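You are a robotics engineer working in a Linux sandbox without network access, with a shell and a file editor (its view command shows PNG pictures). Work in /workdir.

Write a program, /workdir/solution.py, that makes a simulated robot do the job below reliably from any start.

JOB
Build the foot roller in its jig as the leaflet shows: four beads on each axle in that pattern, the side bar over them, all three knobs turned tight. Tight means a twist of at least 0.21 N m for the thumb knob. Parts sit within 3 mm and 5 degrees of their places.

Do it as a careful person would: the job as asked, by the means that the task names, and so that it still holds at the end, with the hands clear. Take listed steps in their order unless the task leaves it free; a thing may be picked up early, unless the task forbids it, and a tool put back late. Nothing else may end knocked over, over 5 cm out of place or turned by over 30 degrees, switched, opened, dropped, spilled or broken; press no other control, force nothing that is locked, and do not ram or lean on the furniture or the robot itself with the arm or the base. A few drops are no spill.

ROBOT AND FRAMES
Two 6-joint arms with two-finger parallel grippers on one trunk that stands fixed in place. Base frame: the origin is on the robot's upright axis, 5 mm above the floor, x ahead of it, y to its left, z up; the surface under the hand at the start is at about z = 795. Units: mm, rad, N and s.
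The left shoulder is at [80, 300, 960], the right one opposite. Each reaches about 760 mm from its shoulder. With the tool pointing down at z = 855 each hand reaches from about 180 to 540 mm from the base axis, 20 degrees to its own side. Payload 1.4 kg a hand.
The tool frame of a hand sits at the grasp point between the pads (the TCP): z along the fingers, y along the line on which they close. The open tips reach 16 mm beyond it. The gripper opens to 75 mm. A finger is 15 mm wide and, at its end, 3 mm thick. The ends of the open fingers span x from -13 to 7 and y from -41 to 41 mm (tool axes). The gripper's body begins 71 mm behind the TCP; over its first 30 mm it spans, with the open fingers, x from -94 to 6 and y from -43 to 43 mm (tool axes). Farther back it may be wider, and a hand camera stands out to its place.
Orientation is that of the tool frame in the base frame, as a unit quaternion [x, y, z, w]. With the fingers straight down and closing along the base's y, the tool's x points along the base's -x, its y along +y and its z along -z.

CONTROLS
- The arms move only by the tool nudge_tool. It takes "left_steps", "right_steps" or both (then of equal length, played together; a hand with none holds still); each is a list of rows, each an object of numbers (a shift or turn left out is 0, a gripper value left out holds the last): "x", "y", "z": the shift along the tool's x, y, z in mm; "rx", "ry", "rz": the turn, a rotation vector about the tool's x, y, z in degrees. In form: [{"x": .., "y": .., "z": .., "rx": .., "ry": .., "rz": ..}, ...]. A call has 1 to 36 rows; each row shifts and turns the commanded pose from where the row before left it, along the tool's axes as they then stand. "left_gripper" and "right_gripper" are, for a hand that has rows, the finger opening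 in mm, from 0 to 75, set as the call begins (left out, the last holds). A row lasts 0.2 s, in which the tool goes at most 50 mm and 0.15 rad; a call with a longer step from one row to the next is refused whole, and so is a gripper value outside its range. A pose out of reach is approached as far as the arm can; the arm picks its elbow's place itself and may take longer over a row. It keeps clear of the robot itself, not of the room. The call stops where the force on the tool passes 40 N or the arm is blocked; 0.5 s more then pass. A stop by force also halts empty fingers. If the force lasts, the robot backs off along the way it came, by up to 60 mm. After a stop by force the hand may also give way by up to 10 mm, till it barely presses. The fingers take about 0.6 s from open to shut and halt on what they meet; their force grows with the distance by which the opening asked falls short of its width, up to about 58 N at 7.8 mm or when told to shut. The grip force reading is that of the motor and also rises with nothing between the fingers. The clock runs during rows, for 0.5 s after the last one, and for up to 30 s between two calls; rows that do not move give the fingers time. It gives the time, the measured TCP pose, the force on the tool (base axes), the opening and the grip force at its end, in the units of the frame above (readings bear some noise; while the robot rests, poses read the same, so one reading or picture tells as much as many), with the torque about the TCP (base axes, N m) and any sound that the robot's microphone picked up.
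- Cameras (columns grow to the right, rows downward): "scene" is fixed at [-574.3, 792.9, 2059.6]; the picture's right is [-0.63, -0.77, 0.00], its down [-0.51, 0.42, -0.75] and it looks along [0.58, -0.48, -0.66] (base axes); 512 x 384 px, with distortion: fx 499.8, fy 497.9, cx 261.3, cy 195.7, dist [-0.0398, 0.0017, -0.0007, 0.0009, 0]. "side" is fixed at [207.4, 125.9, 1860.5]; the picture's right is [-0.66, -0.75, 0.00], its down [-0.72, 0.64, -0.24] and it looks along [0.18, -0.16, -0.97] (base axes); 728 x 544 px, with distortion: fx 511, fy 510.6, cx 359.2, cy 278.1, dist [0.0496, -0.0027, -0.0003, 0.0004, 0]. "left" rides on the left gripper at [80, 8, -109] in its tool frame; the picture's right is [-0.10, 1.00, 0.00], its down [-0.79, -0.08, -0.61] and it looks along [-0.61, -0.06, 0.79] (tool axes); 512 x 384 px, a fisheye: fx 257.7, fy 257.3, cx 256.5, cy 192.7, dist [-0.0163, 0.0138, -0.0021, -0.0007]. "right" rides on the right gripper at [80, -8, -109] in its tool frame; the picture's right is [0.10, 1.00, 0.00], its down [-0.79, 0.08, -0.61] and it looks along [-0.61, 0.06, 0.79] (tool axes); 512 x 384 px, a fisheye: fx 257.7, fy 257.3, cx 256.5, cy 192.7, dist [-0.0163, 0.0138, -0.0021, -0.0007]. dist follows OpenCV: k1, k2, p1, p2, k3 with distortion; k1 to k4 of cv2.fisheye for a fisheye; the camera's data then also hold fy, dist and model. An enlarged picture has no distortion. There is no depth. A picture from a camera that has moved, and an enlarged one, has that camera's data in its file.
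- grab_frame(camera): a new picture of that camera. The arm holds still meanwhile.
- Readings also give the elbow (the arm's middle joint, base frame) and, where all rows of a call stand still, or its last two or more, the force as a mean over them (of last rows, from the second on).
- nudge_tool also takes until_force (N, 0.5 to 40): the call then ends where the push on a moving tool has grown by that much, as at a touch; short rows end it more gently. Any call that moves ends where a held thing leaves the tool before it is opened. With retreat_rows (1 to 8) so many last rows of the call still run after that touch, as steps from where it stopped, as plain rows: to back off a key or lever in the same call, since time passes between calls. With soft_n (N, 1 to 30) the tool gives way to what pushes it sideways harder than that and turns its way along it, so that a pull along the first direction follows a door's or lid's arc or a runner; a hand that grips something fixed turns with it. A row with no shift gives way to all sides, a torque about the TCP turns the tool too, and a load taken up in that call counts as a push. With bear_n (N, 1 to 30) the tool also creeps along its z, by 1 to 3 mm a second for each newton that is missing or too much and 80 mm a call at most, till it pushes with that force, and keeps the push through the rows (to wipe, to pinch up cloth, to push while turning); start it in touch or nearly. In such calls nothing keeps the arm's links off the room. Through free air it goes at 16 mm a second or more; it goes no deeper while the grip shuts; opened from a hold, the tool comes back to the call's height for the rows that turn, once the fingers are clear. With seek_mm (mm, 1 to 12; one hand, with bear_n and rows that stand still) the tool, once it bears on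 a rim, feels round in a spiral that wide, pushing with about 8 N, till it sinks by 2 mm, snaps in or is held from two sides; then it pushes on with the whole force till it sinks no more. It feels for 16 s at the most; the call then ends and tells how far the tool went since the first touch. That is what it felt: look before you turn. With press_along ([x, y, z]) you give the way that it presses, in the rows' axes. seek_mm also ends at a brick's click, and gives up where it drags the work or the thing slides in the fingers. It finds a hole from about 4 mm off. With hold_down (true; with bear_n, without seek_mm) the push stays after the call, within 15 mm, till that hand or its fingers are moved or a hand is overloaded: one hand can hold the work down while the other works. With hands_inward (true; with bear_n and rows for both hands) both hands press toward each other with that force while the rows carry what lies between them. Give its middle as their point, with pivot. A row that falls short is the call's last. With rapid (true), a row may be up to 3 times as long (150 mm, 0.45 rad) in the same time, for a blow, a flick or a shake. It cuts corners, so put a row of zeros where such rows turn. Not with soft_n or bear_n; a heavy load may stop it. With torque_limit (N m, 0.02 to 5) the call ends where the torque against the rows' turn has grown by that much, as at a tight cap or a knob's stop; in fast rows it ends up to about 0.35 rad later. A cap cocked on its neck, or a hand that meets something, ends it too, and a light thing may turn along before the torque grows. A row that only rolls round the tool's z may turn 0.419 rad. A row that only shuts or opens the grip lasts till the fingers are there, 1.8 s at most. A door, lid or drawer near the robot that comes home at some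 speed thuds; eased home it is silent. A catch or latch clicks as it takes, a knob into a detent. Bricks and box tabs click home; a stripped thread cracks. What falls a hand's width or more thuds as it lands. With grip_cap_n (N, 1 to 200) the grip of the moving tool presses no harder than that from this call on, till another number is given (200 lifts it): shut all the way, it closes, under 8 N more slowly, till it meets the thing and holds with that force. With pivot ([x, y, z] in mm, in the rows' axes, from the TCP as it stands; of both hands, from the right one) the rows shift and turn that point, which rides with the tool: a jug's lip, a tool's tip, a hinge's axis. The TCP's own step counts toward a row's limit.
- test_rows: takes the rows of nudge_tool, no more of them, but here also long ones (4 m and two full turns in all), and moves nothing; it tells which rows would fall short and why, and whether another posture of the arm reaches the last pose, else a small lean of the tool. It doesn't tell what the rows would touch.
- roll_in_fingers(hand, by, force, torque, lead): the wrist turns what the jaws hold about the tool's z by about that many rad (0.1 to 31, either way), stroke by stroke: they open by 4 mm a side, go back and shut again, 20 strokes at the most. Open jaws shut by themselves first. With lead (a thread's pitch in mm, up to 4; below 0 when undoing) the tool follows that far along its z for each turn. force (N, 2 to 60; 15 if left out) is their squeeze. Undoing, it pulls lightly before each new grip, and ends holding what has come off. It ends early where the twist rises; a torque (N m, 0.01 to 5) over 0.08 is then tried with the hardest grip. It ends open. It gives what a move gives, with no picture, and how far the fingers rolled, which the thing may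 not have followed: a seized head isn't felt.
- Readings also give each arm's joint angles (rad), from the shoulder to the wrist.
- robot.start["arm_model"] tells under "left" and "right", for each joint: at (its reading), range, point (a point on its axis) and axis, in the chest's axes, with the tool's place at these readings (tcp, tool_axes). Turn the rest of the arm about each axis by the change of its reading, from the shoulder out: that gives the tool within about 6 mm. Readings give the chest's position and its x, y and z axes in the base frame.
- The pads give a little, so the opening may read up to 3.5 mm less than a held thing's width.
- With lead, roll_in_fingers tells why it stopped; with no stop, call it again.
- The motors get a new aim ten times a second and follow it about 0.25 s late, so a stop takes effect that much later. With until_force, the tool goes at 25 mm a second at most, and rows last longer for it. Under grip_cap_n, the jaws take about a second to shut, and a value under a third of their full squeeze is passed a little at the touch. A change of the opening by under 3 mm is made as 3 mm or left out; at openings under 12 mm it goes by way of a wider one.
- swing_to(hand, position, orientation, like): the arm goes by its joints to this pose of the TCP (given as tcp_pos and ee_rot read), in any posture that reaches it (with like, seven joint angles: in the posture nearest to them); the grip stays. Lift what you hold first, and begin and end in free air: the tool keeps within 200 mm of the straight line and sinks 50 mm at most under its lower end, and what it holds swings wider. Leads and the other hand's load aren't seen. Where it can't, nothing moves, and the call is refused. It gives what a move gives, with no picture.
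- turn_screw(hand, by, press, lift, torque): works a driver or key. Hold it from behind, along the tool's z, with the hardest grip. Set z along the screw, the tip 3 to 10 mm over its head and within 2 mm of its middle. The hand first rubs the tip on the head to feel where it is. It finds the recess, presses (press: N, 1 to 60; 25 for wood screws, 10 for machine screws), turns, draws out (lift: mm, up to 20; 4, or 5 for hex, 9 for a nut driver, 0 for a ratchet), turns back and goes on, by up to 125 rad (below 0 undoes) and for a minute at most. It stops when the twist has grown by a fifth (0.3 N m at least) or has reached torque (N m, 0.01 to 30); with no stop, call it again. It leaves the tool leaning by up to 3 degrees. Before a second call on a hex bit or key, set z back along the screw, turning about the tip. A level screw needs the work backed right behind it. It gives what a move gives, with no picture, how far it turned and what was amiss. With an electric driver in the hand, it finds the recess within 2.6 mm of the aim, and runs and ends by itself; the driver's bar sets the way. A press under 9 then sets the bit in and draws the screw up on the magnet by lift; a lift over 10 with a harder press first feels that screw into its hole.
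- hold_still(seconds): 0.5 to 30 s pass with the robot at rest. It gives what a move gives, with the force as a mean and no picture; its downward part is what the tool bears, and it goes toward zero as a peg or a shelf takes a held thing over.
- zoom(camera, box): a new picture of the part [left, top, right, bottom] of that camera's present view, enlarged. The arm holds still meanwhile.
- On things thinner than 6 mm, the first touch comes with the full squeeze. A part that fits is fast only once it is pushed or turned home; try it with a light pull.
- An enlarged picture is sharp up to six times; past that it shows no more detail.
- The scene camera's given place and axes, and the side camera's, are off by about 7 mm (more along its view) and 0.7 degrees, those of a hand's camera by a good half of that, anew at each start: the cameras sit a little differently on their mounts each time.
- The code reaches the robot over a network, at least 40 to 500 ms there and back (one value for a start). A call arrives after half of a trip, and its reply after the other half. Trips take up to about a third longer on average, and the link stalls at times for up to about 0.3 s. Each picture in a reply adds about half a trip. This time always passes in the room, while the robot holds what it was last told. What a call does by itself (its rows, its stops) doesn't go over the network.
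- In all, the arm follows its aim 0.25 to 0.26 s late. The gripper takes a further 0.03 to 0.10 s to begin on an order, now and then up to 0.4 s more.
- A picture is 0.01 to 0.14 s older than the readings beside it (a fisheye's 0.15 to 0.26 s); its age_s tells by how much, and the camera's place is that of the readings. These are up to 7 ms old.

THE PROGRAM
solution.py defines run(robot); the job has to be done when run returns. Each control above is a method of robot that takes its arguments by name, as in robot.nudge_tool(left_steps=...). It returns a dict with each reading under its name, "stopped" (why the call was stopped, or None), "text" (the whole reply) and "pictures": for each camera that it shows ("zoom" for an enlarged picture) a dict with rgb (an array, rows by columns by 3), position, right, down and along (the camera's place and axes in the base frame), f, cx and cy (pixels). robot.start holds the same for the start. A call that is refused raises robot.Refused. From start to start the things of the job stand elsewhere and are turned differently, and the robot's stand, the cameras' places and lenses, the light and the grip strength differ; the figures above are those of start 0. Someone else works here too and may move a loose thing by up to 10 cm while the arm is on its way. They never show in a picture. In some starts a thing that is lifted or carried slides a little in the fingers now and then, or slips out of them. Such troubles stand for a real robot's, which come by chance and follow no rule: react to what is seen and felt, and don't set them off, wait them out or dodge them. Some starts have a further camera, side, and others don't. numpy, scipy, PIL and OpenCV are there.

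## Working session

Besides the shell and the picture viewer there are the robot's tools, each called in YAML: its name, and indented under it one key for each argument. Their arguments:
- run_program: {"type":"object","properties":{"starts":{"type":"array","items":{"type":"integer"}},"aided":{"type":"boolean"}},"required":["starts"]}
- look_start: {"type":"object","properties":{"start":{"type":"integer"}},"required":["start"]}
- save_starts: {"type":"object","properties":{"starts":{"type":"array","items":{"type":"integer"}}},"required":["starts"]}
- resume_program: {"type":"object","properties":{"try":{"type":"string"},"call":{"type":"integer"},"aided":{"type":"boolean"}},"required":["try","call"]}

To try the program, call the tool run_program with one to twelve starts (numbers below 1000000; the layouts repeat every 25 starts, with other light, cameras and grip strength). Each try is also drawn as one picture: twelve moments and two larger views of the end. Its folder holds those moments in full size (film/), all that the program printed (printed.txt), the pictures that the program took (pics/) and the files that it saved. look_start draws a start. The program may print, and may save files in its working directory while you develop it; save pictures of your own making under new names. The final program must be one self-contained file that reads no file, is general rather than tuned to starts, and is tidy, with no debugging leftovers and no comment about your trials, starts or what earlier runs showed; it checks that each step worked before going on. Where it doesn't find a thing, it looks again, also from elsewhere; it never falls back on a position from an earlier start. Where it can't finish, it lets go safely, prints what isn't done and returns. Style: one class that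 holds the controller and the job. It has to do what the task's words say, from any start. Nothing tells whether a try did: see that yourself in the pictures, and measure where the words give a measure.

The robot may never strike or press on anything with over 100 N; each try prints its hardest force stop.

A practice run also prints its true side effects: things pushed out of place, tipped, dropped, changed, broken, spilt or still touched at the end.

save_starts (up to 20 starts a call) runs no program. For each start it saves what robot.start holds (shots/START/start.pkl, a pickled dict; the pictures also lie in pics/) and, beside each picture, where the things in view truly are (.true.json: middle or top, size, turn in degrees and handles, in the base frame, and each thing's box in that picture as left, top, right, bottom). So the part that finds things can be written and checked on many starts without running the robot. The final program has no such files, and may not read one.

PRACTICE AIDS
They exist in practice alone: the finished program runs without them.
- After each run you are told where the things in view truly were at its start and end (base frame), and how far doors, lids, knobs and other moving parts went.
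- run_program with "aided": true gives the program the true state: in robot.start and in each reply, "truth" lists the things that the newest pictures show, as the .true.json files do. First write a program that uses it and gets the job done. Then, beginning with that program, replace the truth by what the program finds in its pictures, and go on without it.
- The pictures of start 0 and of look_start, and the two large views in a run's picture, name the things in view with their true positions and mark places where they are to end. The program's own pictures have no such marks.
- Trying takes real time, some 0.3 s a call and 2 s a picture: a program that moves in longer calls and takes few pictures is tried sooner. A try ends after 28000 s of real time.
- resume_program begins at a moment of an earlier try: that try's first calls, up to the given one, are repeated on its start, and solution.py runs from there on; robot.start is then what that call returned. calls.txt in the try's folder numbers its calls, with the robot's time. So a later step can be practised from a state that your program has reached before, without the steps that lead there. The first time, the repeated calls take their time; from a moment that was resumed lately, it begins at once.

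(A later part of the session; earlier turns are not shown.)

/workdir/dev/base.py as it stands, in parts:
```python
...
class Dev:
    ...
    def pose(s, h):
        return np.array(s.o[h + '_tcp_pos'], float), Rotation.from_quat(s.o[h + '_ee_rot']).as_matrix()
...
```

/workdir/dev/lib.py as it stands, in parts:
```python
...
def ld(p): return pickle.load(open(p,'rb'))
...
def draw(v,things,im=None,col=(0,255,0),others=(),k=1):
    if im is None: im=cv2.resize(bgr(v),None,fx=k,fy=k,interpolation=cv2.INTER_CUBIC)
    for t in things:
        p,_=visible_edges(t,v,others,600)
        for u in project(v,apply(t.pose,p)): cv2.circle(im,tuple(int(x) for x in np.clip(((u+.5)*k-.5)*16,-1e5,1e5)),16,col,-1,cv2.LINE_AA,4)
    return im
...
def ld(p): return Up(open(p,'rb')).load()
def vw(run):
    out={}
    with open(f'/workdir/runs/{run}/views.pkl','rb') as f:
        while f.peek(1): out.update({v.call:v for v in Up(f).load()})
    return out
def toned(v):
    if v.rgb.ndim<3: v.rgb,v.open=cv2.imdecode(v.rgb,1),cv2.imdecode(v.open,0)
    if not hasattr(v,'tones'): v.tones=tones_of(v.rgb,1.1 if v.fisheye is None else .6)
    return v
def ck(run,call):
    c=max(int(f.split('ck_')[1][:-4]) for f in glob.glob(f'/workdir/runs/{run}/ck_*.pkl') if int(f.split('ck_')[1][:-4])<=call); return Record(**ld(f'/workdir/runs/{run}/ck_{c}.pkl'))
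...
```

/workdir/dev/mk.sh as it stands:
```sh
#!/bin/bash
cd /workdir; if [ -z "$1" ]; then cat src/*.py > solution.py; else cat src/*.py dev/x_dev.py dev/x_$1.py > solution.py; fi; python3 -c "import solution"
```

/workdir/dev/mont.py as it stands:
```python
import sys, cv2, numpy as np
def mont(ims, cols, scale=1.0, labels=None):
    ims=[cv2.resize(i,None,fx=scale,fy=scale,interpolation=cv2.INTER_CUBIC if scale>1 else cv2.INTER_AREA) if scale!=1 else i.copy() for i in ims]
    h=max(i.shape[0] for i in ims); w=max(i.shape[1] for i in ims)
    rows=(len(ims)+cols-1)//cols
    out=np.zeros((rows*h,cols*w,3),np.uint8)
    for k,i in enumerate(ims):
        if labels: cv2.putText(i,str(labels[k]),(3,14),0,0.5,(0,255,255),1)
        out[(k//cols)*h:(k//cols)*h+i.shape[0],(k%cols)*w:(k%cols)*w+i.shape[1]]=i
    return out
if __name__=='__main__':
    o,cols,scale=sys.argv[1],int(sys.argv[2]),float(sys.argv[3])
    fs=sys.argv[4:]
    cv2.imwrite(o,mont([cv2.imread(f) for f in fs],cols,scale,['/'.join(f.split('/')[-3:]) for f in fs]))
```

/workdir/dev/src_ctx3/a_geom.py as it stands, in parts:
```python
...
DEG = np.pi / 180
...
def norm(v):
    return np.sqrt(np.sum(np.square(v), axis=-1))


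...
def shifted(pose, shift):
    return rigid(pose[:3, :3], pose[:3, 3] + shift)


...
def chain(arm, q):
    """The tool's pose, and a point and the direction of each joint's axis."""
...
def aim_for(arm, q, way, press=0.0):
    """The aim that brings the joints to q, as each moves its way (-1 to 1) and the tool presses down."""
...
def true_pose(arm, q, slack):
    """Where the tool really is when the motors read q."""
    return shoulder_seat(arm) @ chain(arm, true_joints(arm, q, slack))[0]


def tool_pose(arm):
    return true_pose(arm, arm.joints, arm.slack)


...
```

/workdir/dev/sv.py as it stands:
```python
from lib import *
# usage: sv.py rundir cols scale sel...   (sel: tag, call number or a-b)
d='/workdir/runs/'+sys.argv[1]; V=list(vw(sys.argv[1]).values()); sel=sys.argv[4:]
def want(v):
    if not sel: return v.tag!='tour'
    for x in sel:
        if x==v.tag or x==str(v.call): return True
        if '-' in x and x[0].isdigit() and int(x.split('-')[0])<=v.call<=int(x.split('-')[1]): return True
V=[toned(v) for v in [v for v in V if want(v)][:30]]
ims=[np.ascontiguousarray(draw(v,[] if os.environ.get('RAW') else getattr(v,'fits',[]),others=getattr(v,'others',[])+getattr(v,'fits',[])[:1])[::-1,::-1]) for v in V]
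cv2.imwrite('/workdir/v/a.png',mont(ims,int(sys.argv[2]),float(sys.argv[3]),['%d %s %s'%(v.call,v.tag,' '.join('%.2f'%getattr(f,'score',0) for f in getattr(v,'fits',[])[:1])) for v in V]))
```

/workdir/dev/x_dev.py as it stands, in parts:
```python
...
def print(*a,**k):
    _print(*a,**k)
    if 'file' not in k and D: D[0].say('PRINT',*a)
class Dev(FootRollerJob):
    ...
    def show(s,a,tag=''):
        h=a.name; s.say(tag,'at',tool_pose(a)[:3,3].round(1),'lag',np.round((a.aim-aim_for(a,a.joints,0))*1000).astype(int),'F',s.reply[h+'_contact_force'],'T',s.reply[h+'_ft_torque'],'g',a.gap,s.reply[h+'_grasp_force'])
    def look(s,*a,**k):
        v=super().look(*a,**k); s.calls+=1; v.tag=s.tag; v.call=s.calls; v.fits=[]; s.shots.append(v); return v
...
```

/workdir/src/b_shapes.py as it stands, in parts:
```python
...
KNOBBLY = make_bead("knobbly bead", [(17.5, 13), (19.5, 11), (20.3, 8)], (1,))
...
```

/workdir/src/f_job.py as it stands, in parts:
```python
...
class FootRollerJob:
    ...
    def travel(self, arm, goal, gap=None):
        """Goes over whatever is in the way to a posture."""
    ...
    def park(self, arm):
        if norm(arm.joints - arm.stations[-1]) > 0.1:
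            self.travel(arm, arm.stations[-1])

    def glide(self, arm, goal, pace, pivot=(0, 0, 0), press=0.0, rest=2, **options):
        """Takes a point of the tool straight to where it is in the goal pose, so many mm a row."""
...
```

```bash
cd /workdir/runs; for s in 1 2 3 4 5 6 7 8 9 12 22 23; do echo "=== $s: $(grep -c '\] take ' 023_start$s/log.txt) takes"; grep  "PRINT\|STOP" 023_start$s/log.txt | cut -c1-120; done; sed -n '/^\[328 /,/PRINT/p' 023_start1/log.txt | cut -c1-160 | head -20;  sed -n '/^\[312 /,/PRINT/p' 023_start8/log.txt | cut -c1-160 | head -20; sed -n '/^\[339 /,/PRINT/p' 023_start23/log.txt | cut -c1-160 | head -20; sed -n '/^\[567 /,/PRINT/p' 023_start23/log.txt | cut -c1-160 | head
```

```text
=== 1: 15 takes
[158 344] PRINT Looking again, as the grooved bead isn't where it was seen.
[337 742] STOP stopped in row 6 (left hand): the held thing left the tool; the commanded pose is now the measured one
[338 744] PRINT Looking again, as the grooved bead left the fingers.
[571 1202] PRINT Looking again, as no grooved bead is seen where a hand can take it.
[641 1345] PRINT Looking again, as no grooved bead is seen where a hand can take it.
[708 1502] PRINT Looking again, as no grooved bead is seen where a hand can take it.
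[781 1699] PRINT Looking again, as the grooved bead isn't where it was seen.
[848 1829] PRINT Looking again, as no grooved bead is seen where a hand can take it.
[920 2025] PRINT Looking again, as the grooved bead isn't where it was seen.
[993 2167] PRINT Not done, as the grooved bead could not be put in its place. Still missing: grooved bead, side bar, thu
=== 2: 16 takes
[621 1186] PRINT The foot roller is built and its three knobs are tight.
=== 3: 16 takes
[553 1084] PRINT The foot roller is built and its three knobs are tight.
=== 4: 17 takes
[225 435] PRINT Looking again, as the knobbly bead isn't where it was seen.
[634 1148] PRINT The foot roller is built and its three knobs are tight.
=== 5: 16 takes
[626 1121] PRINT Looking again, as no thumb knob is seen where a hand can take it.
[700 1262] PRINT Looking again, as no thumb knob is seen where a hand can take it.
[773 1419] PRINT Looking again, as no thumb knob is seen where a hand can take it.
[846 1574] PRINT Looking again, as no thumb knob is seen where a hand can take it.
[919 1733] PRINT Looking again, as no thumb knob is seen where a hand can take it.
[992 1891] PRINT Looking again, as no thumb knob is seen where a hand can take it.
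[1065 2049] PRINT Not done, as the thumb knob could not be put in its place. Still missing: thumb knob
=== 6: 13 takes
[225 433] STOP stopped in row 6 (right hand): the held thing left the tool; the commanded pose is now the measured one
[226 434] PRINT Looking again, as the knobbly bead left the fingers.
[404 760] PRINT Looking again, as the fingers missed the knobbly bead.
[475 912] PRINT Looking again, as the knobbly bead isn't where it was seen.
[551 1072] PRINT Looking again, as the knobbly bead isn't where it was seen.
[622 1194] PRINT Looking again, as no knobbly bead is seen where a hand can take it.
[690 1336] PRINT Looking again, as no knobbly bead is seen where a hand can take it.
[763 1517] PRINT Looking again, as the knobbly bead isn't where it was seen.
[836 1642] PRINT Not done, as the knobbly bead could not be put in its place. Still missing: knobbly bead, smooth bead, 
=== 7: 17 takes
[524 1008] PRINT Looking again, as the thumb knob lies too far askew in the fingers.
[635 1236] PRINT The foot roller is built and its three knobs are tight.
=== 8: 9 takes
[321 634] STOP stopped in row 5 (left hand): the held thing left the tool; the commanded pose is now the measured one
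[322 635] PRINT Looking again, as the knobbly bead left the fingers.
[393 755] PRINT Looking again, as no knobbly bead is seen where a hand can take it.
[466 905] PRINT Looking again, as no knobbly bead is seen where a hand can take it.
[535 1050] PRINT Looking again, as no knobbly bead is seen where a hand can take it.
[608 1201] PRINT Looking again, as no knobbly bead is seen where a hand can take it.
[681 1350] PRINT Looking again, as no knobbly bead is seen where a hand can take it.
[752 1497] PRINT Not done, as the knobbly bead could not be put in its place. Still missing: knobbly bead, smooth bead, 
=== 9: 17 takes
[598 979] PRINT Looking again, as no thumb knob is seen where a hand can take it.
[719 1225] PRINT The foot roller is built and its three knobs are tight.
=== 12: 10 takes
[258 476] STOP stopped in row 9 (right hand): the held thing left the tool; the commanded pose is now the measured one
[259 477] PRINT Looking again, as the knobbly bead left the fingers.
[527 968] STOP stopped in row 6 (left hand): the held thing left the tool; the commanded pose is now the measured one
[528 969] PRINT Looking again, as the knobbly bead left the fingers.
[601 1104] PRINT Looking again, as no knobbly bead is seen where a hand can take it.
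[674 1265] PRINT Looking again, as no knobbly bead is seen where a hand can take it.
[747 1427] PRINT Looking again, as no knobbly bead is seen where a hand can take it.
[819 1587] PRINT Looking again, as no knobbly bead is seen where a hand can take it.
[892 1749] PRINT Looking again, as no knobbly bead is seen where a hand can take it.
[965 1910] PRINT Not done, as the knobbly bead could not be put in its place. Still missing: knobbly bead, smooth bead, 
=== 22: 18 takes
[72 154] PRINT Looking again, as the smooth bead isn't where it was seen.
[691 1294] PRINT The foot roller is built and its three knobs are tight.
=== 23: 19 takes
[347 645] STOP stopped in row 6 (left hand): the held thing left the tool; the commanded pose is now the measured one
[348 646] PRINT Looking again, as the smooth bead left the fingers.
[575 1040] STOP stopped in row 13 (right hand): the held thing left the tool; the commanded pose is now the measured one
[576 1041] PRINT Looking again, as the thumb knob left the fingers.
[712 1286] PRINT Looking again, as no thumb knob is seen where a hand can take it.
[802 1471] PRINT Looking again, as the fingers missed the thumb knob.
[875 1599] PRINT Looking again, as no thumb knob is seen where a hand can take it.
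[949 1778] PRINT Looking again, as the thumb knob isn't where it was seen.
[1022 1904] PRINT Looking again, as no thumb knob is seen where a hand can take it.
[1094 2052] PRINT Looking again, as no thumb knob is seen where a hand can take it.
[1167 2203] PRINT Not done, as the thumb knob could not be put in its place. Still missing: thumb knob
[328 715]   fit@327 height_of 0.32 [-0.1 0.2 -0.0 | -0.4 0.0 0.9] [60.1  0.4 39.9] [ 1.5 -2.2  0.2 -0.8 -0.9 -2.1]
[328 715] CK STEP 6 grooved bead t=1369
[328 715] take left g(348,213,22 t0) lean 35 head -17 merit 9.9
[333 734]   settle True 1 [0.1 -0.5 -0.0 | -1.2 -1.2 -0.6]
[336 740]   fit@336 see_load 0.57 [-0.0 0.4 -0.0 | 2.5 -2.0 -0.4]
[336 740]   fit@331 take 0.69 [-0.1 -0.4 0.0 | 2.0 -1.9 -0.8]
[336 740]  gap 40.2 load [-0.59  0.01 -0.81 -2.41  0.29  8.07]
[337 742] STOP stopped in row 6 (left hand): the held thing left the tool; the commanded pose is now the measured one
[337 742] TEXT heard: thud | stopped in row 6 (left hand): the held thing left the tool; the commanded pose is now the measured one
[338 744] PRINT Looking again, as the grooved bead left the fingers.
[312 605]   fit@311 height_of 0.32 [0.0 0.4 -0.0 | -0.1 0.4 0.6] [-59.6   0.1  65.6] [-0.6  0.1  0.9 -0.9  0.4  0.5]
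[312 605] CK STEP 8 knobbly bead t=1216
[312 605] take left k(221,-242,17 t18) lean 45 head -142 merit 6.4
[317 627]   settle True 1 [0.0 0.2 -0.1 | -0.2 -0.7 0.1]
[320 631]   fit@320 see_load 0.49 [2.8 -3.9 0.8 | -2.9 -2.7 -0.8]
[320 631]   fit@315 take 0.66 [-0.0 0.9 -0.0 | 0.9 -0.7 -1.7]
[320 631]  gap 40.0 load [-0.77 -0.   -0.64 -1.   -0.09  9.9 ]
[321 634] STOP stopped in row 5 (left hand): the held thing left the tool; the commanded pose is now the measured one
[321 634] TEXT heard: thud, thud | stopped in row 5 (left hand): the held thing left the tool; the commanded pose is now the measured one
[322 635] PRINT Looking again, as the knobbly bead left the fingers.
[339 622]   fit@338 height_of 0.38 [-0.1 0.3 0.0 | -0.3 0.3 0.5] [60.3  0.3 65.5] [ 0.3 -0.7  1.7  0.8 -0.6  0.4]
[339 622] CK STEP 9 smooth bead t=1266
[339 622] take left s(532,220,22 t0) lean 50 head -7 merit 6.3
[343 638]   settle True 0 [-0.1 0.1 -0.0 | -0.3 -0.6 -0.3]
[346 642]   fit@346 see_load 0.78 [0.2 -0.8 0.0 | 0.9 -0.6 1.3]
[346 642]   fit@342 take 0.59 [-0.1 -0.2 -0.2 | 1.7 0.5 -0.7]
[346 642]  gap 40.3 load [-0.76 -0.01 -0.65 -0.59  0.34  5.78]
[347 645] STOP stopped in row 6 (left hand): the held thing left the tool; the commanded pose is now the measured one
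[347 645] TEXT heard: thud | stopped in row 6 (left hand): the held thing left the tool; the commanded pose is now the measured one
[348 646] PRINT Looking again, as the smooth bead left the fingers.
[567 1019]   fit@566 height_of 0.42 [-0.2 -0.1 -0.1 | 0.2 -0.2 0.4] [ -0.2  -0.2 114.4] [ 0.6 -0.6  0.8  0.2 -2.3 -0. ]
[567 1019] CK STEP 13 thumb knob t=1890
[567 1019] take right T(380,-27,19 t0) lean 50 head 42 merit 6.9
[571 1031]   settle True 0 [-0.0 0.1 -0.0 | -1.4 -1.0 -0.9]
[574 1036]   fit@574 see_load 0.67 [-0.4 0.1 -0.1 | -1.6 -0.9 -0.4]
[574 1036]   fit@570 take 0.57 [-0.3 0.3 -0.0 | -0.7 -2.1 0.9]
[574 1036]  gap 29.0 load [-0.77  0.   -0.64  4.83  0.2   8.51]
[575 1040] STOP stopped in row 13 (right hand): the held thing left the tool; the commanded pose is now the measured one
[575 1040] TEXT heard: thud | stopped in row 13 (right hand): the held thing left the tool; the commanded pose is now the measured one
[576 1041] PRINT Looking again, as the thumb knob left the fingers.
```

```bash
cd /workdir/runs; ls 023_start5 | head -40 | tr '\n' ' '; echo; for s in 5 6 12 23 1 9; do echo "== $s"; grep -h "frame\|parts\|\] take\|PRINT" 023_start$s/log.txt | tail -n 14 | cut -c1-210 | head -9; done
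```

```text
calls.txt ck_127.pkl ck_156.pkl ck_193.pkl ck_263.pkl ck_293.pkl ck_329.pkl ck_367.pkl ck_396.pkl ck_428.pkl ck_458.pkl ck_500.pkl ck_560.pkl ck_591.pkl ck_626.pkl ck_70.pkl ck_98.pkl data.pkl film film.png log.txt pics printed.txt solution.py views.pkl 
== 5
[591 1065] take right T(344,-5,11 t0) lean 40 head 42 merit 3.4
[626 1121] PRINT Looking again, as no thumb knob is seen where a hand can take it.
[700 1262] parts T(344,108,12 t65)/0.59
[700 1262] PRINT Looking again, as no thumb knob is seen where a hand can take it.
[773 1419] parts T(344,108,13 t63)/0.56
[773 1419] PRINT Looking again, as no thumb knob is seen where a hand can take it.
[846 1574] parts T(344,108,13 t66)/0.56
[846 1574] PRINT Looking again, as no thumb knob is seen where a hand can take it.
[919 1733] parts T(344,108,12 t65)/0.60
== 6
[473 877] take right k(546,-6,21 t0) lean 30 head 4 merit -2.8
[475 912] PRINT Looking again, as the knobbly bead isn't where it was seen.
[548 1035] parts s(274,212,17 t18)/0.77 T(319,12,20 t0)/0.71 B(378,-95,25 t0)/0.68 T(374,39,20 t0)/0.66 T(427,87,19 t0)/0.61 g(255,137,13 t0)/0.55 g(459,262,12 t0)/0.54 k(546,-6,21 t0)/0.50
[548 1035] take right k(546,-6,21 t0) lean 30 head 3 merit -3.3
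[551 1072] PRINT Looking again, as the knobbly bead isn't where it was seen.
[622 1194] parts s(274,212,16 t18)/0.75 B(378,-96,25 t0)/0.69 T(319,12,20 t0)/0.68 T(374,39,20 t0)/0.66 T(427,87,20 t0)/0.62 g(255,137,12 t0)/0.51 g(459,262,11 t0)/0.51 k(546,-7,21 t0)/0.41
[622 1194] PRINT Looking again, as no knobbly bead is seen where a hand can take it.
[690 1336] parts B(378,-96,25 t0)/0.72 s(274,212,17 t17)/0.70 T(319,12,20 t0)/0.63 T(374,39,20 t0)/0.61 T(427,87,19 t0)/0.59 g(255,137,13 t0)/0.54 g(459,262,11 t0)/0.49 k(546,-6,21 t0)/0.42
[690 1336] PRINT Looking again, as no knobbly bead is seen where a hand can take it.
== 12
[521 948] take left k(635,149,21 t0) lean 40 head -15 merit 10.0
[528 969] PRINT Looking again, as the knobbly bead left the fingers.
[601 1104] parts B(456,11,25 t0)/0.69 s(328,-214,17 t18)/0.56 T(398,154,19 t7)/0.54 T(362,42,19 t0)/0.52 T(546,-174,19 t15)/0.51 g(460,324,18 t20)/0.47 k(644,147,21 t37)/0.44 g(532,340,12 t0)/0.40
[601 1104] PRINT Looking again, as no knobbly bead is seen where a hand can take it.
[674 1265] parts B(455,11,25 t0)/0.63 s(328,-214,18 t18)/0.60 T(545,-174,20 t0)/0.55 T(362,42,20 t0)/0.53 k(645,147,19 t34)/0.53 T(397,154,20 t0)/0.53 g(460,324,18 t21)/0.48 g(532,341,12 t0)/0.41
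[674 1265] PRINT Looking again, as no knobbly bead is seen where a hand can take it.
[747 1427] parts B(456,10,25 t0)/0.63 s(328,-214,18 t18)/0.58 T(545,-174,20 t0)/0.56 T(362,42,19 t0)/0.54 T(397,153,19 t0)/0.53 g(460,324,18 t21)/0.48 k(645,145,20 t35)/0.44 g(532,340,12 t0)/0.40
[747 1427] PRINT Looking again, as no knobbly bead is seen where a hand can take it.
[819 1587] parts B(456,11,25 t0)/0.69 s(328,-214,17 t19)/0.58 T(545,-174,20 t0)/0.56 T(362,42,20 t0)/0.51 T(398,154,19 t0)/0.51 g(460,324,18 t20)/0.46 k(644,146,20 t35)/0.46 g(531,340,12 t0)/0.40
== 23
[786 1419] parts T(318,-110,14 t66)/0.29
[786 1419] take left T(318,-110,14 t66) lean 65 head -11 merit 0.5
[802 1471] PRINT Looking again, as the fingers missed the thumb knob.
[875 1599] parts 
[875 1599] PRINT Looking again, as no thumb knob is seen where a hand can take it.
[947 1745] parts T(325,-270,20 t64)/0.27
[947 1745] take right T(325,-270,20 t64) lean 50 head 17 merit 11.9
[949 1778] PRINT Looking again, as the thumb knob isn't where it was seen.
[1022 1904] parts T(584,417,23 t129)/0.26
== 1
[641 1345] parts B(381,-30,24 t0)/0.60 T(290,-121,19 t8)/0.53 T(314,128,21 t0)/0.51 T(267,43,11 t68)/0.48
[641 1345] PRINT Looking again, as no grooved bead is seen where a hand can take it.
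[708 1502] parts B(380,-30,25 t0)/0.58 T(314,128,21 t10)/0.53 T(267,43,12 t68)/0.49 T(158,426,31 t54)/0.29 g(726,33,19 t11)/0.27
[708 1502] PRINT Looking again, as no grooved bead is seen where a hand can take it.
[779 1665] parts B(380,-30,24 t0)/0.65 T(314,128,20 t8)/0.54 T(290,-121,18 t7)/0.51 T(267,43,12 t68)/0.49 g(329,-348,16 t69)/0.25
[779 1665] take right g(329,-348,16 t69) lean 40 head 96 merit 10.3
[781 1699] PRINT Looking again, as the grooved bead isn't where it was seen.
[848 1829] parts B(381,-30,25 t0)/0.59 T(315,129,21 t11)/0.52 T(289,-121,19 t8)/0.52 T(267,43,11 t68)/0.45
[848 1829] PRINT Looking again, as no grooved bead is seen where a hand can take it.
== 9
[264 481] take right g(288,-366,18 t19) lean 30 head -91 merit 10.3
[298 544] take right k(319,-293,22 t0) lean 30 head 8 merit 10.9
[343 610] take left k(574,-17,18 t23) lean 55 head -42 merit 2.0
[379 667] take left s(539,205,22 t0) lean 40 head -7 merit 9.9
[412 718] take right g(280,-225,22 t0) lean 15 head 24 merit 10.9
[439 766] take left g(290,175,17 t16) lean 35 head -75 merit 7.1
[475 819] take right B(383,-58,25 t0) lean 35 head 85 merit 3.3
[535 884] take right T(313,-42,20 t0) lean 30 head 47 merit 8.7
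[561 927] take right T(350,123,20 t0) lean 30 head 62 merit 8.3
```

```bash
cd /workdir/runs; ls 023_start5/film; python3 -c "
import cv2
for s in (5,6,12,23,1):
    im=cv2.imread(f'023_start{s}/film.png'); print(im.shape)
"; cat 023_start5/printed.txt | tail -3; tail -3 023_start5/calls.txt | cut -c1-300
```

```text
00_0s.png
01_57s.png
02_98s.png
03_210s.png
04_333s.png
05_469s.png
06_718s.png
07_933s.png
08_1154s.png
09_1445s.png
10_1687s.png
11_2050s.png
(1000, 1280, 3)
(1000, 1280, 3)
(1000, 1280, 3)
(1000, 1280, 3)
(1000, 1280, 3)
Looking again, as no thumb knob is seen where a hand can take it.
Looking again, as no thumb knob is seen where a hand can take it.
Not done, as the thumb knob could not be put in its place. Still missing: thumb knob
1063 2046.3 s grab_frame
1064 2049.3 s nudge_tool
1065 2049.5 s grab_frame
```

View /workdir/runs/023_start6/film.png

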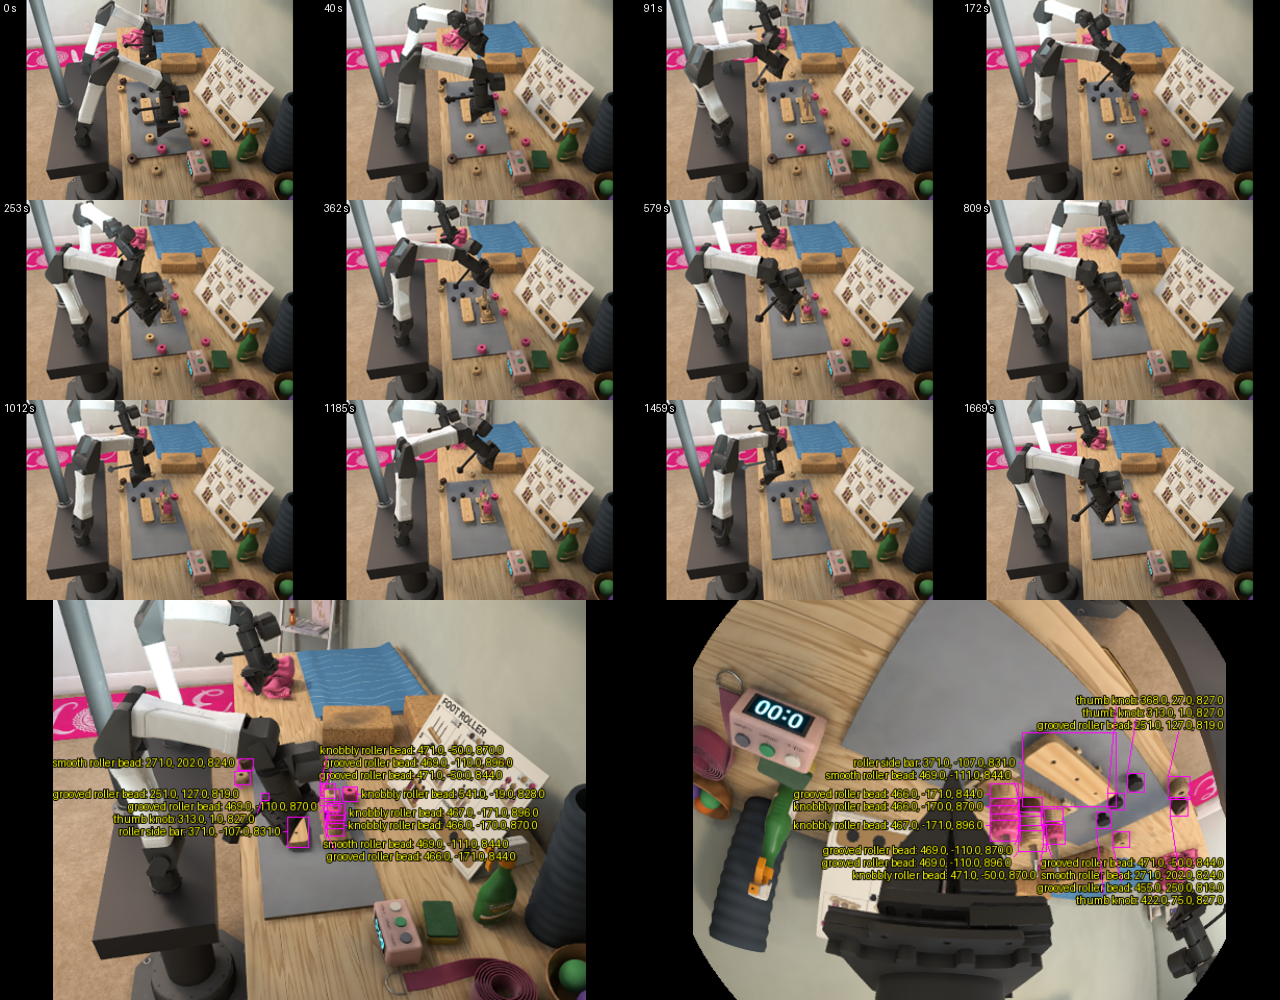

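```bash
cd /workdir/dev; sed -n '/^\[39[0-9] /,/^\[475/p' ../runs/023_start6/log.txt | cut -c1-200 | head -14; grep "take 0" ../runs/023_start6/log.txt | tail -4; python3 sv.py 023_start6 4 0.6 395-404 475 551 763
```

```text
[404 760]   fit@389 take 0.66 [0.1 0.0 -0.1 | 1.8 -1.4 -0.8]
[475 912]   fit@475 take 0.12 [0.0 -0.0 -0.0 | -0.1 2.0 -0.3]
[551 1072]   fit@551 take 0.11 [0.0 0.1 -0.0 | 0.1 0.8 -0.4]
[763 1517]   fit@763 take 0.09 [0.0 -0.2 -0.0 | 0.8 2.5 -0.0]
```

View /workdir/v/a.png

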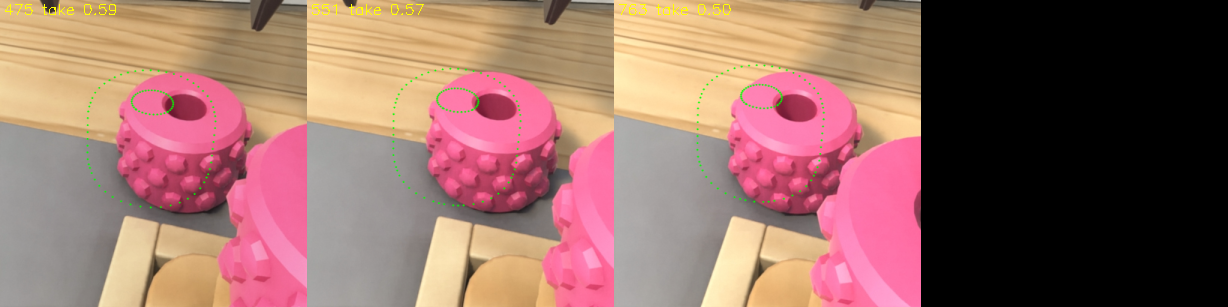

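```bash
cd /workdir/dev; grep -B4 -A1 "fit@389" ../runs/023_start6/log.txt | cut -c1-200; cat > t20.py <<'E'
from lib import *
run=sys.argv[1]
arms,data,moves=ld(f'/workdir/runs/{run}/data.pkl')
k=int(sys.argv[2])
for c,tag,m in moves:
    if any(int(x.split('-')[0])<=c<=int(x.split('-')[1]) for x in sys.argv[3:]):
        aim,q,b,F,T,g=m[k]; a=arms[k]; a.load=None
        print(c,tag,(q/DEG).round(0),'lag',((aim-aim_for(a,q,0))*1000).round().astype(int),true_pose(a,q,np.zeros(6))[:3,3].round(),F,g)
E
python3 t20.py 023_start6 1 384-404 472-476;  python3 t20.py 023_start6 0 386-404 | head -8
```

```text
[386 729] CK STEP 8 knobbly bead t=1398
[386 729] take left k(549,-4,21 t0) lean 30 head -2 merit -6.9
[400 754]   settle False 10 [0.3 0.1 0.7 | 10.7 1.0 7.7]
[403 759] TEXT left hand out of reach, approached as far as the arm can: row 1 (row 1: the arm is stretched; short by 5.0 mm and 0.0 rad)
[404 760]   fit@389 take 0.66 [0.1 0.0 -0.1 | 1.8 -1.4 -0.8]
[404 760] PRINT Looking again, as the fingers missed the knobbly bead.
384  [ 12.   8. 104.  30. -20. -27.] lag [ -2 -16 -23  19  -3  -2] [ 467. -164.  180.] [-0.2, 0.0, -2.4] 51.7
387 take [-15.  -5. 108.  63. -14. -43.] lag [-1 11  5  4  1 -6] [ 338. -353.  185.] [-0.1, 0.6, 1.7] 51.7
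388 take [-15.  -5. 108.  63. -14. -43.] lag [-1 12  4  5  1 -6] [ 338. -353.  184.] [0.8, -0.1, 1.3] 51.7
390 take [-15.  -5. 108.  63. -14. -43.] lag [-1 12  4  5  1 -6] [ 338. -353.  184.] [-0.3, 0.1, 0.4] 51.7
391 take [-15.  -5. 108.  63. -14. -43.] lag [-1 12  4  5  1 -6] [ 338. -353.  184.] [-0.7, 0.6, 0.1] 51.7
392 take [-15.  -5. 108.  63. -14. -43.] lag [-1 12  4  5  1 -6] [ 338. -353.  184.] [0.8, 1.3, 0.7] 51.7
393 take [-15.  -5. 108.  63. -14. -43.] lag [-1 12  4  5  1 -6] [ 338. -353.  184.] [0.3, 0.6, 0.2] 51.7
394 take [-15.  -5. 108.  63. -14. -43.] lag [-1 12  4  5  1 -6] [ 338. -353.  184.] [-0.1, -0.4, 0.3] 51.7
395 take [-15.  -5. 108.  63. -14. -43.] lag [-1 12  4  5  1 -6] [ 338. -353.  184.] [0.2, 1.0, 0.7] 51.7
396 take [-15.  -5. 108.  63. -14. -43.] lag [-1 12  4  5  1 -6] [ 338. -353.  184.] [0.6, 1.1, 0.6] 51.7
397 take [-15.  -5. 108.  63. -14. -43.] lag [-1 12  4  5  1 -6] [ 338. -353.  184.] [0.5, 0.4, 0.8] 51.7
398 take [-15.  -5. 108.  63. -14. -43.] lag [-1 12  4  5  1 -6] [ 338. -353.  184.] [0.7, 0.8, 0.8] 51.7
399 take [-15.  -5. 108.  63. -14. -43.] lag [-1 12  4  5  1 -6] [ 338. -353.  184.] [-0.4, 0.3, -0.2] 51.7
400 take [-15.  -5. 108.  63. -14. -43.] lag [-1 12  4  5  1 -6] [ 338. -353.  184.] [0.0, 0.3, 1.0] 51.7
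401 take [-15.  -5. 108.  63. -14. -43.] lag [-1 12  4  5  1 -6] [ 338. -353.  184.] [-0.2, -0.9, 1.6] 51.7
402 take [-15.  -5. 108.  63. -14. -43.] lag [-1 12  4  5  1 -6] [ 338. -353.  184.] [-0.6, 0.6, 1.6] 51.7
403 take [-15.  -5. 108.  63. -14. -43.] lag [-1 12  4  5  1 -6] [ 338. -353.  184.] [0.7, 0.5, 0.5] 51.7
404 take [-15.  -5. 108.  63. -14. -43.] lag [-1 12  4  5  1 -6] [ 338. -353.  184.] [0.7, -0.3, -0.1] 51.7
472 tour [-17.  -9. 107.  66. -15. -41.] lag [-11 -13  14  11 -13 -14] [ 322. -356.  203.] [1.5, 0.4, 1.1] 0.0
474 take [33. 59. 39. 59. 15. 19.] lag [ -5  33 -20   8   4   8] [541.  -5.  80.] [-3.1, -1.5, -0.2] 56.2
476  [-14.  -6. 108.  63. -14. -42.] lag [ -8  14   3  -5  -6 -12] [ 335. -351.  184.] [0.5, -0.2, 0.9] 56.2
387 take [-47.   9. 110.   5. -20. -17.] lag [-15   3  -8   0 -16 -16] [424.  -6. 180.] [-0.8, 1.5, 0.6] 0.5
388 take [-34.  67.  26.  62. -13. -31.] lag [-14 -51 121 -40  14 -17] [558.   1.  75.] [0.1, -0.7, 0.4] 56.2
390 take [-34.  64.  44.  46. -12. -32.] lag [-19 -61  48 -13  16 -15] [555.  -2.  19.] [3.8, -1.9, -0.2] 56.2
391 take [-34.  64.  44.  47. -12. -32.] lag [-19 -42  12  24   3 -14] [554.  -1.  21.] [3.2, -1.1, -0.2] 56.2
392 take [-34.  64.  43.  48. -12. -32.] lag [-19 -37  14  12   3 -15] [555.  -1.  26.] [-1.8, -0.2, -1.2] 56.2
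393 take [-34.  64.  40.  50. -12. -32.] lag [-18 -28  37   1   3 -13] [557.  -4.  38.] [-1.4, 0.4, -0.8] 56.2
394 take [-34.  64.  41.  50. -12. -32.] lag [-18  -9  38   4   3 -15] [556.  -3.  35.] [-1.2, 1.0, -0.3] 56.2
395 take [-34.  64.  40.  50. -12. -32.] lag [-18 -18  55  -7   3 -15] [556.  -3.  34.] [-5.1, 4.0, -1.1] 56.2
```

```bash
cd /workdir/dev; cat > t21.py <<'E'
from lib import *
run='023_start6'; V=vw(run); S=ck(run,400)
ims=[]
for c in (389,475,551):
    v=toned(V[c]); T=[S.frame]+S.built+[t for t in S.things if t.shape is KNOBBLY]
    ims.append(np.ascontiguousarray(draw(v,T,others=T)[::-1,::-1])); print(v.pose[:3,3],v.joints/DEG)
for a in S.arms: print((a.faults*np.r_[1000,1000,1000,1000,1,1][:,None]))
print([ (t.pose[:3,3]) for t in S.things if t.shape is KNOBBLY], S.frame.pose[:3,3])
cv2.imwrite('/workdir/v/a.png',mont(ims,3,0.8,['389','475','551']))
E
python3 t21.py
```

```text
[425.06  10.45 129.07] [-33.71  66.57  25.79  61.6  -12.9  -31.1 ]
[411.98 -19.52 136.72] [32.68 59.32 38.7  58.8  14.66 19.32]
[413.72 -15.68 135.85] [32.86 60.48 36.6  59.47 14.93 19.89]
[[ -1.83  -5.99  -2.92   7.59 -63.63  48.71]
 [  2.96   0.72  -1.09   0.18  -1.17  -0.3 ]
 [  0.     0.82  -0.14   7.54   4.14   0.  ]
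 [  2.18   0.59   0.29   0.62   1.6    0.67]
 [  0.01  -0.     0.     7.11   0.59  -3.65]
 [ -0.    -0.    -0.     4.26   0.03   0.02]]
[[  9.03  -4.52  -9.14 -51.43 -19.54 105.13]
 [  1.35   0.39  -0.74  -1.39  -0.75   0.18]
 [  0.     0.78   0.1    5.44   3.68   0.  ]
 [  1.96   0.26   0.21   0.66   1.84   0.95]
 [ -0.    -0.01   0.     4.41   3.46  -4.79]
 [  0.     0.     0.    -5.81   0.08   1.46]]
[array([548.89,  -4.39,  21.25])] [475.84 -98.71  23.98]
```

View /workdir/v/a.png

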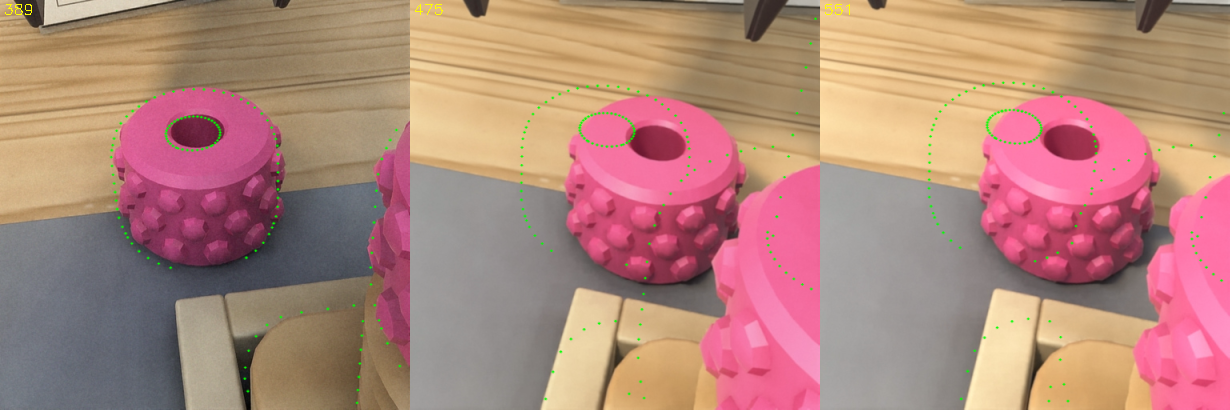

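```bash
cd /workdir/dev; ls ../runs/023_start6/pics | sed -n '1,4p;$p'; ls ../runs/023_start6/pics | wc -l; sed -n '470,477p' ../runs/023_start6/calls.txt; cat > t22.py <<'E'
from lib import *
import json
run=sys.argv[1]; V=vw(run); arms,_,_=ld(f'/workdir/runs/{run}/data.pkl')
F=sorted(glob.glob(f'/workdir/runs/{run}/pics/*.json'),key=lambda f:int(os.path.basename(f).split('_')[0])); F=[f for f in F if 'true' not in f and not os.path.basename(f).startswith('000')]
print(len(F),len(V))
for f,v in zip(F,V.values()):
    j=json.load(open(f)); a=arms[v.hand=='right']
    d=np.array(j['position'])-(chain(a,v.joints)[0]@a.mount)[:3,3]
    if norm(d)>1.0: print(v.call,v.tag,d)
E
python3 t22.py 023_start6 | head -30
```

```text
000_left.json
000_left.png
000_right.json
000_right.png
895_right.png
794
470 874.1 s nudge_tool
471 874.2 s grab_frame
472 876.9 s nudge_tool
473 877.0 s grab_frame
474 912.2 s nudge_tool
475 912.2 s zoom
476 918.7 s nudge_tool
477 918.7 s zoom
393 393
```

```bash
cd /workdir/dev; cat > t23.py <<'E'
from lib import *
R=[]
for d in sorted(glob.glob('/workdir/runs/023_*')):
    run=os.path.basename(d); V=vw(run); arms,_,moves=ld(d+'/data.pkl'); M={c:m for c,_,m in moves}
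    for v in V.values():
        if v.tag=='take' and v.fits:
            k=int(v.hand=='right'); a=arms[k]; a.load=None; aim,q,b,F,T,g=M[v.call-1][k]
            R.append((norm((v.fits[0].pose-v.start)[:3,3]),v.fits[0].score,run[9:],v.call,v.hand[0],(v.joints/DEG).round(),((aim-aim_for(a,q,0))*1000).round()))
print(len(R),np.percentile([r[0] for r in R],[50,90,100]))
for r in R:
    if r[5][2]<50 or r[0]>4.5 or r[1]<.4: print('%.1f %.2f'%r[:2],*r[2:])
E
python3 t23.py
```

```text
183 [ 2.11  3.74 30.36]
6.5 0.05 1 158 r [ 16.   4. 132.   6.   2.   4.] [11. 20.  4. -5.  6.  7.]
6.4 0.59 1 300 l [-31.   2. 134.  -0.  -5.   3.] [ 13.   8. -12.   5.   7.   7.]
6.0 0.61 1 481 l [-20.  33.  83.  47.  22.  58.] [ -1.  10.  22. -11.   7.   9.]
4.8 0.62 1 514 r [ 2. 26. 95. 35. -2. -2.] [  2.  21.  -1.  -7. -10.   0.]
12.5 0.13 1 781 r [ 15.  16. 120.  59.  28. -72.] [ 2. 18. -2. -6.  8. -9.]
19.0 0.20 1 920 r [ 13.  18. 116.  58.  27. -73.] [ 3. 11. -8.  1.  8. -4.]
5.1 0.74 2 227 l [-42.  -5. 141.  -6.  -5.  -4.] [ -6.  18.  -7. -16.  -2.   0.]
4.2 0.37 2 596 r [44. 59. 47. 33. 22. 21.] [-6. 17.  5. -2. -3. -6.]
3.2 0.11 22 72 l [ 19.  -5. 147.  -4.  -1.   1.] [ 7. 10. -8. -4. -0. -6.]
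5.3 0.65 22 326 l [ -5.  17. 118.   1.  -1.  -1.] [-1. 26.  3. -8. -6. -6.]
1.5 0.37 23 788 l [-50.  50.  54.  64.   8. -50.] [ -2.   7.  76. -30.  -9. -17.]
9.5 0.20 23 949 r [ 3. 28. 96. 71. -4. -4.] [ 2. 26. -7.  2. -1. 10.]
3.2 0.63 3 295 r [ 16.  55.  47.  53. -19. -14.] [  0.  15.  24. -20.  -8.  10.]
1.4 0.60 3 413 r [ 69.  51.  48.  71.  -9. -91.] [-5. 32. -1. 11.  6. -8.]
30.4 0.54 4 225 l [-19.  33.  94.   6.   3.   3.] [ -0.  21. -17.  14.   8.   3.]
5.0 0.65 4 387 l [-20.  33.  87.  34.  26.  44.] [ 1. 22. -6. 11.  7. 11.]
2.4 0.66 6 389 l [-34.  67.  26.  62. -13. -31.] [-14. -51. 121. -40.  14. -17.]
0.4 0.59 6 475 r [33. 59. 39. 59. 15. 19.] [ -5.  33. -20.   8.   4.   8.]
0.4 0.57 6 551 r [33. 60. 37. 59. 15. 20.] [-8. 16. 11.  2.  4.  9.]
1.6 0.50 6 763 r [32. 59. 39. 58. 13. 17.] [-3. 23. 16. -6.  8. 12.]
2.8 0.56 7 316 l [-26.  59.  45.  36.  -6. -15.] [-4. 18. 15. -0.  7.  2.]
2.7 0.73 7 346 r [47. 59. 46. 36.  4. -0.] [-7. 28. -5. -0. -5. -3.]
3.6 0.54 9 346 l [-25.  65.  35.  43.  19.   6.] [-1. 30. -0. -1.  2. -2.]
6.1 0.55 9 685 r [-25.  25. 114.  35. -38. 102.] [ -2.  20.  -0. -10. -12.  -2.]
```

```bash
cd /workdir/dev; cat >> t22.py <<'E'
for f,v in zip(F,V.values()):
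    if v.call in (389,475,551,477,221):
        j=json.load(open(f)); a=arms[v.hand=='right']; print(f,{k:(np.round(x,3).tolist() if not isinstance(x,str) else x) for k,x in j.items()}); print((chain(a,v.joints)[0]@a.mount)[:3,:3].T.ravel(), v.centre, v.slack)
E
python3 t22.py 023_start6 | cut -c1-420
```

```text
393 393
/workdir/runs/023_start6/pics/256_zoom.json {'position': [482.8, -355.7, 935.4], 'right': [0.064, 0.992, -0.111], 'down': [0.455, 0.07, 0.888], 'along': [0.888, -0.107, -0.447], 'f': 851.4, 'cx': 282.1, 'cy': 580.3, 'age_s': 0.225}
[ 0.06  0.99 -0.11  0.46  0.07  0.89  0.89 -0.11 -0.45] [281.6 579.8] [-1.  1. -1.  1.  1.  1.]
/workdir/runs/023_start6/pics/433_zoom.json {'position': [429.4, 1.1, 939.5], 'right': [0.092, 0.996, -0.009], 'down': [0.395, -0.028, 0.918], 'along': [0.914, -0.088, -0.396], 'f': 779.3, 'cx': 305.3, 'cy': 565.4, 'age_s': 0.226}
[ 0.09  1.   -0.01  0.4  -0.03  0.92  0.91 -0.09 -0.4 ] [304.8 564.9] [ 1.  1. -1.  1.  1. -1.]
/workdir/runs/023_start6/pics/523_zoom.json {'position': [422.6, -45.5, 945.1], 'right': [-0.243, 0.961, -0.134], 'down': [0.397, 0.224, 0.89], 'along': [0.885, 0.163, -0.436], 'f': 865.9, 'cx': 278.4, 'cy': 574.9, 'age_s': 0.216}
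[-0.24  0.96 -0.13  0.4   0.22  0.89  0.88  0.16 -0.44] [277.9 574.4] [ 1.  1. -1. -1.  1.  1.]
/workdir/runs/023_start6/pics/525_zoom.json {'position': [237.4, 433.6, 1072.9], 'right': [0.569, 0.82, 0.06], 'down': [0.399, -0.339, 0.852], 'along': [0.719, -0.461, -0.52], 'f': 1027.7, 'cx': 845.0, 'cy': -70.4, 'age_s': 0.24}
[ 0.57  0.82  0.06  0.4  -0.34  0.85  0.72 -0.46 -0.52] [844.5 -70.9] [ 1.   -0.98  1.    1.    1.    0.85]
/workdir/runs/023_start6/pics/602_zoom.json {'position': [424.3, -41.6, 944.4], 'right': [-0.235, 0.963, -0.131], 'down': [0.392, 0.218, 0.894], 'along': [0.889, 0.159, -0.428], 'f': 845.0, 'cx': 296.2, 'cy': 583.2, 'age_s': 0.237}
[-0.24  0.96 -0.13  0.39  0.22  0.89  0.89  0.16 -0.43] [295.7 582.7] [ 1.  1. -1. -1.  1.  1.]
```

```bash
cd /workdir/dev; cat > x_g.py <<'E'
def main(d):
    R=d.R; q=np.array([32.68,59.32,38.7,58.8,14.66,19.32])*DEG
    p=np.array([548.9,-4.4,21.2])
    d.park(d.L); d.travel(R,q,56); d.show(R); d.look(R,p,45); d.robot.hold_still(seconds=2); d.look(R,p,45); d.look(R)
    T=tool_pose(R)
    d.glide(R,shifted(T,[0,15,0]),4); d.show(R); d.look(R,p,45)
    d.glide(R,shifted(T,[0,15,40]),4); d.show(R); d.look(R,p,45)
    d.glide(R,shifted(T,[0,15,80]),4); d.show(R); d.look(R,p,45)
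E
echo /workdir/runs/023_start6/ck_386.pkl > resume.txt; ./mk.sh g
```

```text
(no output)
```

resume_program:
  try: "023_start6"
  call: 386
  aided: true

```text
start 6: the program ran to its end; ended at 750 s after 12 calls; force stops 0; side effects: none; picture: runs/024_start6/film.png
truly, at the start (base frame, mm): grooved roller bead middle [356.0, -307.0, 828.0], turned 160.0 degrees; knobbly roller bead middle [558.0, -151.0, 824.0], turned 142.0 degrees; knobbly roller bead middle [397.0, -383.0, 828.0], turned -3.0 degrees; grooved roller bead middle [562.0, 138.0, 826.0], turned -14.0 degrees; smooth roller bead middle [271.0, 202.0, 824.0], turned 82.0 degrees; grooved roller bead middle [355.0, -484.0, 819.0], turned -80.0 degrees; grooved roller bead middle [251.0, 127.0, 819.0], turned -92.0 degrees; smooth roller bead middle [264.0, -412.0, 825.0], turned 176.0 degrees; grooved roller bead middle [554.0, -288.0, 824.0], turned -86.0 degrees; knobbly roller bead middle [603.0, -373.0, 819.0], turned 135.0 degrees; knobbly roller bead middle [543.0, -17.0, 828.0], turned -28.0 degrees; grooved roller bead middle [455.0, 250.0, 819.0], turned 86.0 degrees; roller side bar middle [371.0, -107.0, 831.0], turned -92.0 degrees; thumb knob middle [313.0, 1.0, 827.0], turned -135.0 degrees; thumb knob middle [422.0, 75.0, 827.0], turned -114.0 degrees; thumb knob middle [368.0, 27.0, 827.0], turned -18.0 degrees
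truly, at the end (base frame, mm): grooved roller bead middle [469.0, -110.0, 870.0], turned 174.0 degrees; knobbly roller bead middle [467.0, -171.0, 896.0], turned 155.0 degrees; knobbly roller bead middle [466.0, -170.0, 870.0], turned 54.0 degrees; grooved roller bead middle [471.0, -50.0, 844.0], turned -38.0 degrees; smooth roller bead middle [271.0, 202.0, 824.0], turned 82.0 degrees; grooved roller bead middle [469.0, -110.0, 896.0], turned -9.0 degrees; grooved roller bead middle [251.0, 127.0, 819.0], turned -92.0 degrees; smooth roller bead middle [469.0, -111.0, 844.0], turned -76.0 degrees; grooved roller bead middle [466.0, -171.0, 844.0], turned -51.0 degrees; knobbly roller bead middle [471.0, -50.0, 870.0], turned -153.0 degrees; knobbly roller bead middle [543.0, -17.0, 828.0], turned -28.0 degrees; grooved roller bead middle [455.0, 250.0, 819.0], turned 86.0 degrees; roller side bar middle [371.0, -107.0, 831.0], turned -92.0 degrees; thumb knob middle [313.0, 1.0, 827.0], turned -135.0 degrees; thumb knob middle [422.0, 75.0, 827.0], turned -114.0 degrees; thumb knob middle [368.0, 27.0, 827.0], turned -18.0 degrees
```

```bash
cd /workdir/dev; cat ../runs/024_start6/log.txt | cut -c1-200; cat > t21.py <<'E'
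from lib import *
V=vw('024_start6'); S=ck('023_start6',400)
ims=[]
for c,v in V.items():
    v=toned(v); T=[S.frame]+S.built+[t for t in S.things if t.shape is KNOBBLY]
    ims.append(np.ascontiguousarray(draw(v,T,others=T)[::-1,::-1]))
cv2.imwrite('/workdir/v/a.png',mont(ims,3,0.7,[str(c) for c in V]))
E
python3 t21.py
```

```text
[388 738]  at [541.   -1.4  81.9] lag [-4 24 12  0  7 10] F [-2.0, 0.4, 0.2] T [0.05, 0.0, 0.02] g 55.9 0.0
[392 743]  at [542.   13.3  80. ] lag [  6  24 -14  17  12  11] F [0.4, 0.5, 0.4] T [0.05, 0.0, 0.05] g 55.9 0.1
[394 746]  at [535.6   8.9 125.5] lag [  4   9 -62  51  -1   6] F [1.6, 0.9, -1.0] T [-0.01, -0.02, 0.01] g 55.9 0.1
[396 749]  at [523.7   1.  157.8] lag [  3  27 -97  73  -1   5] F [1.9, 1.5, -0.3] T [0.03, -0.06, 0.0] g 55.9 0.0
```

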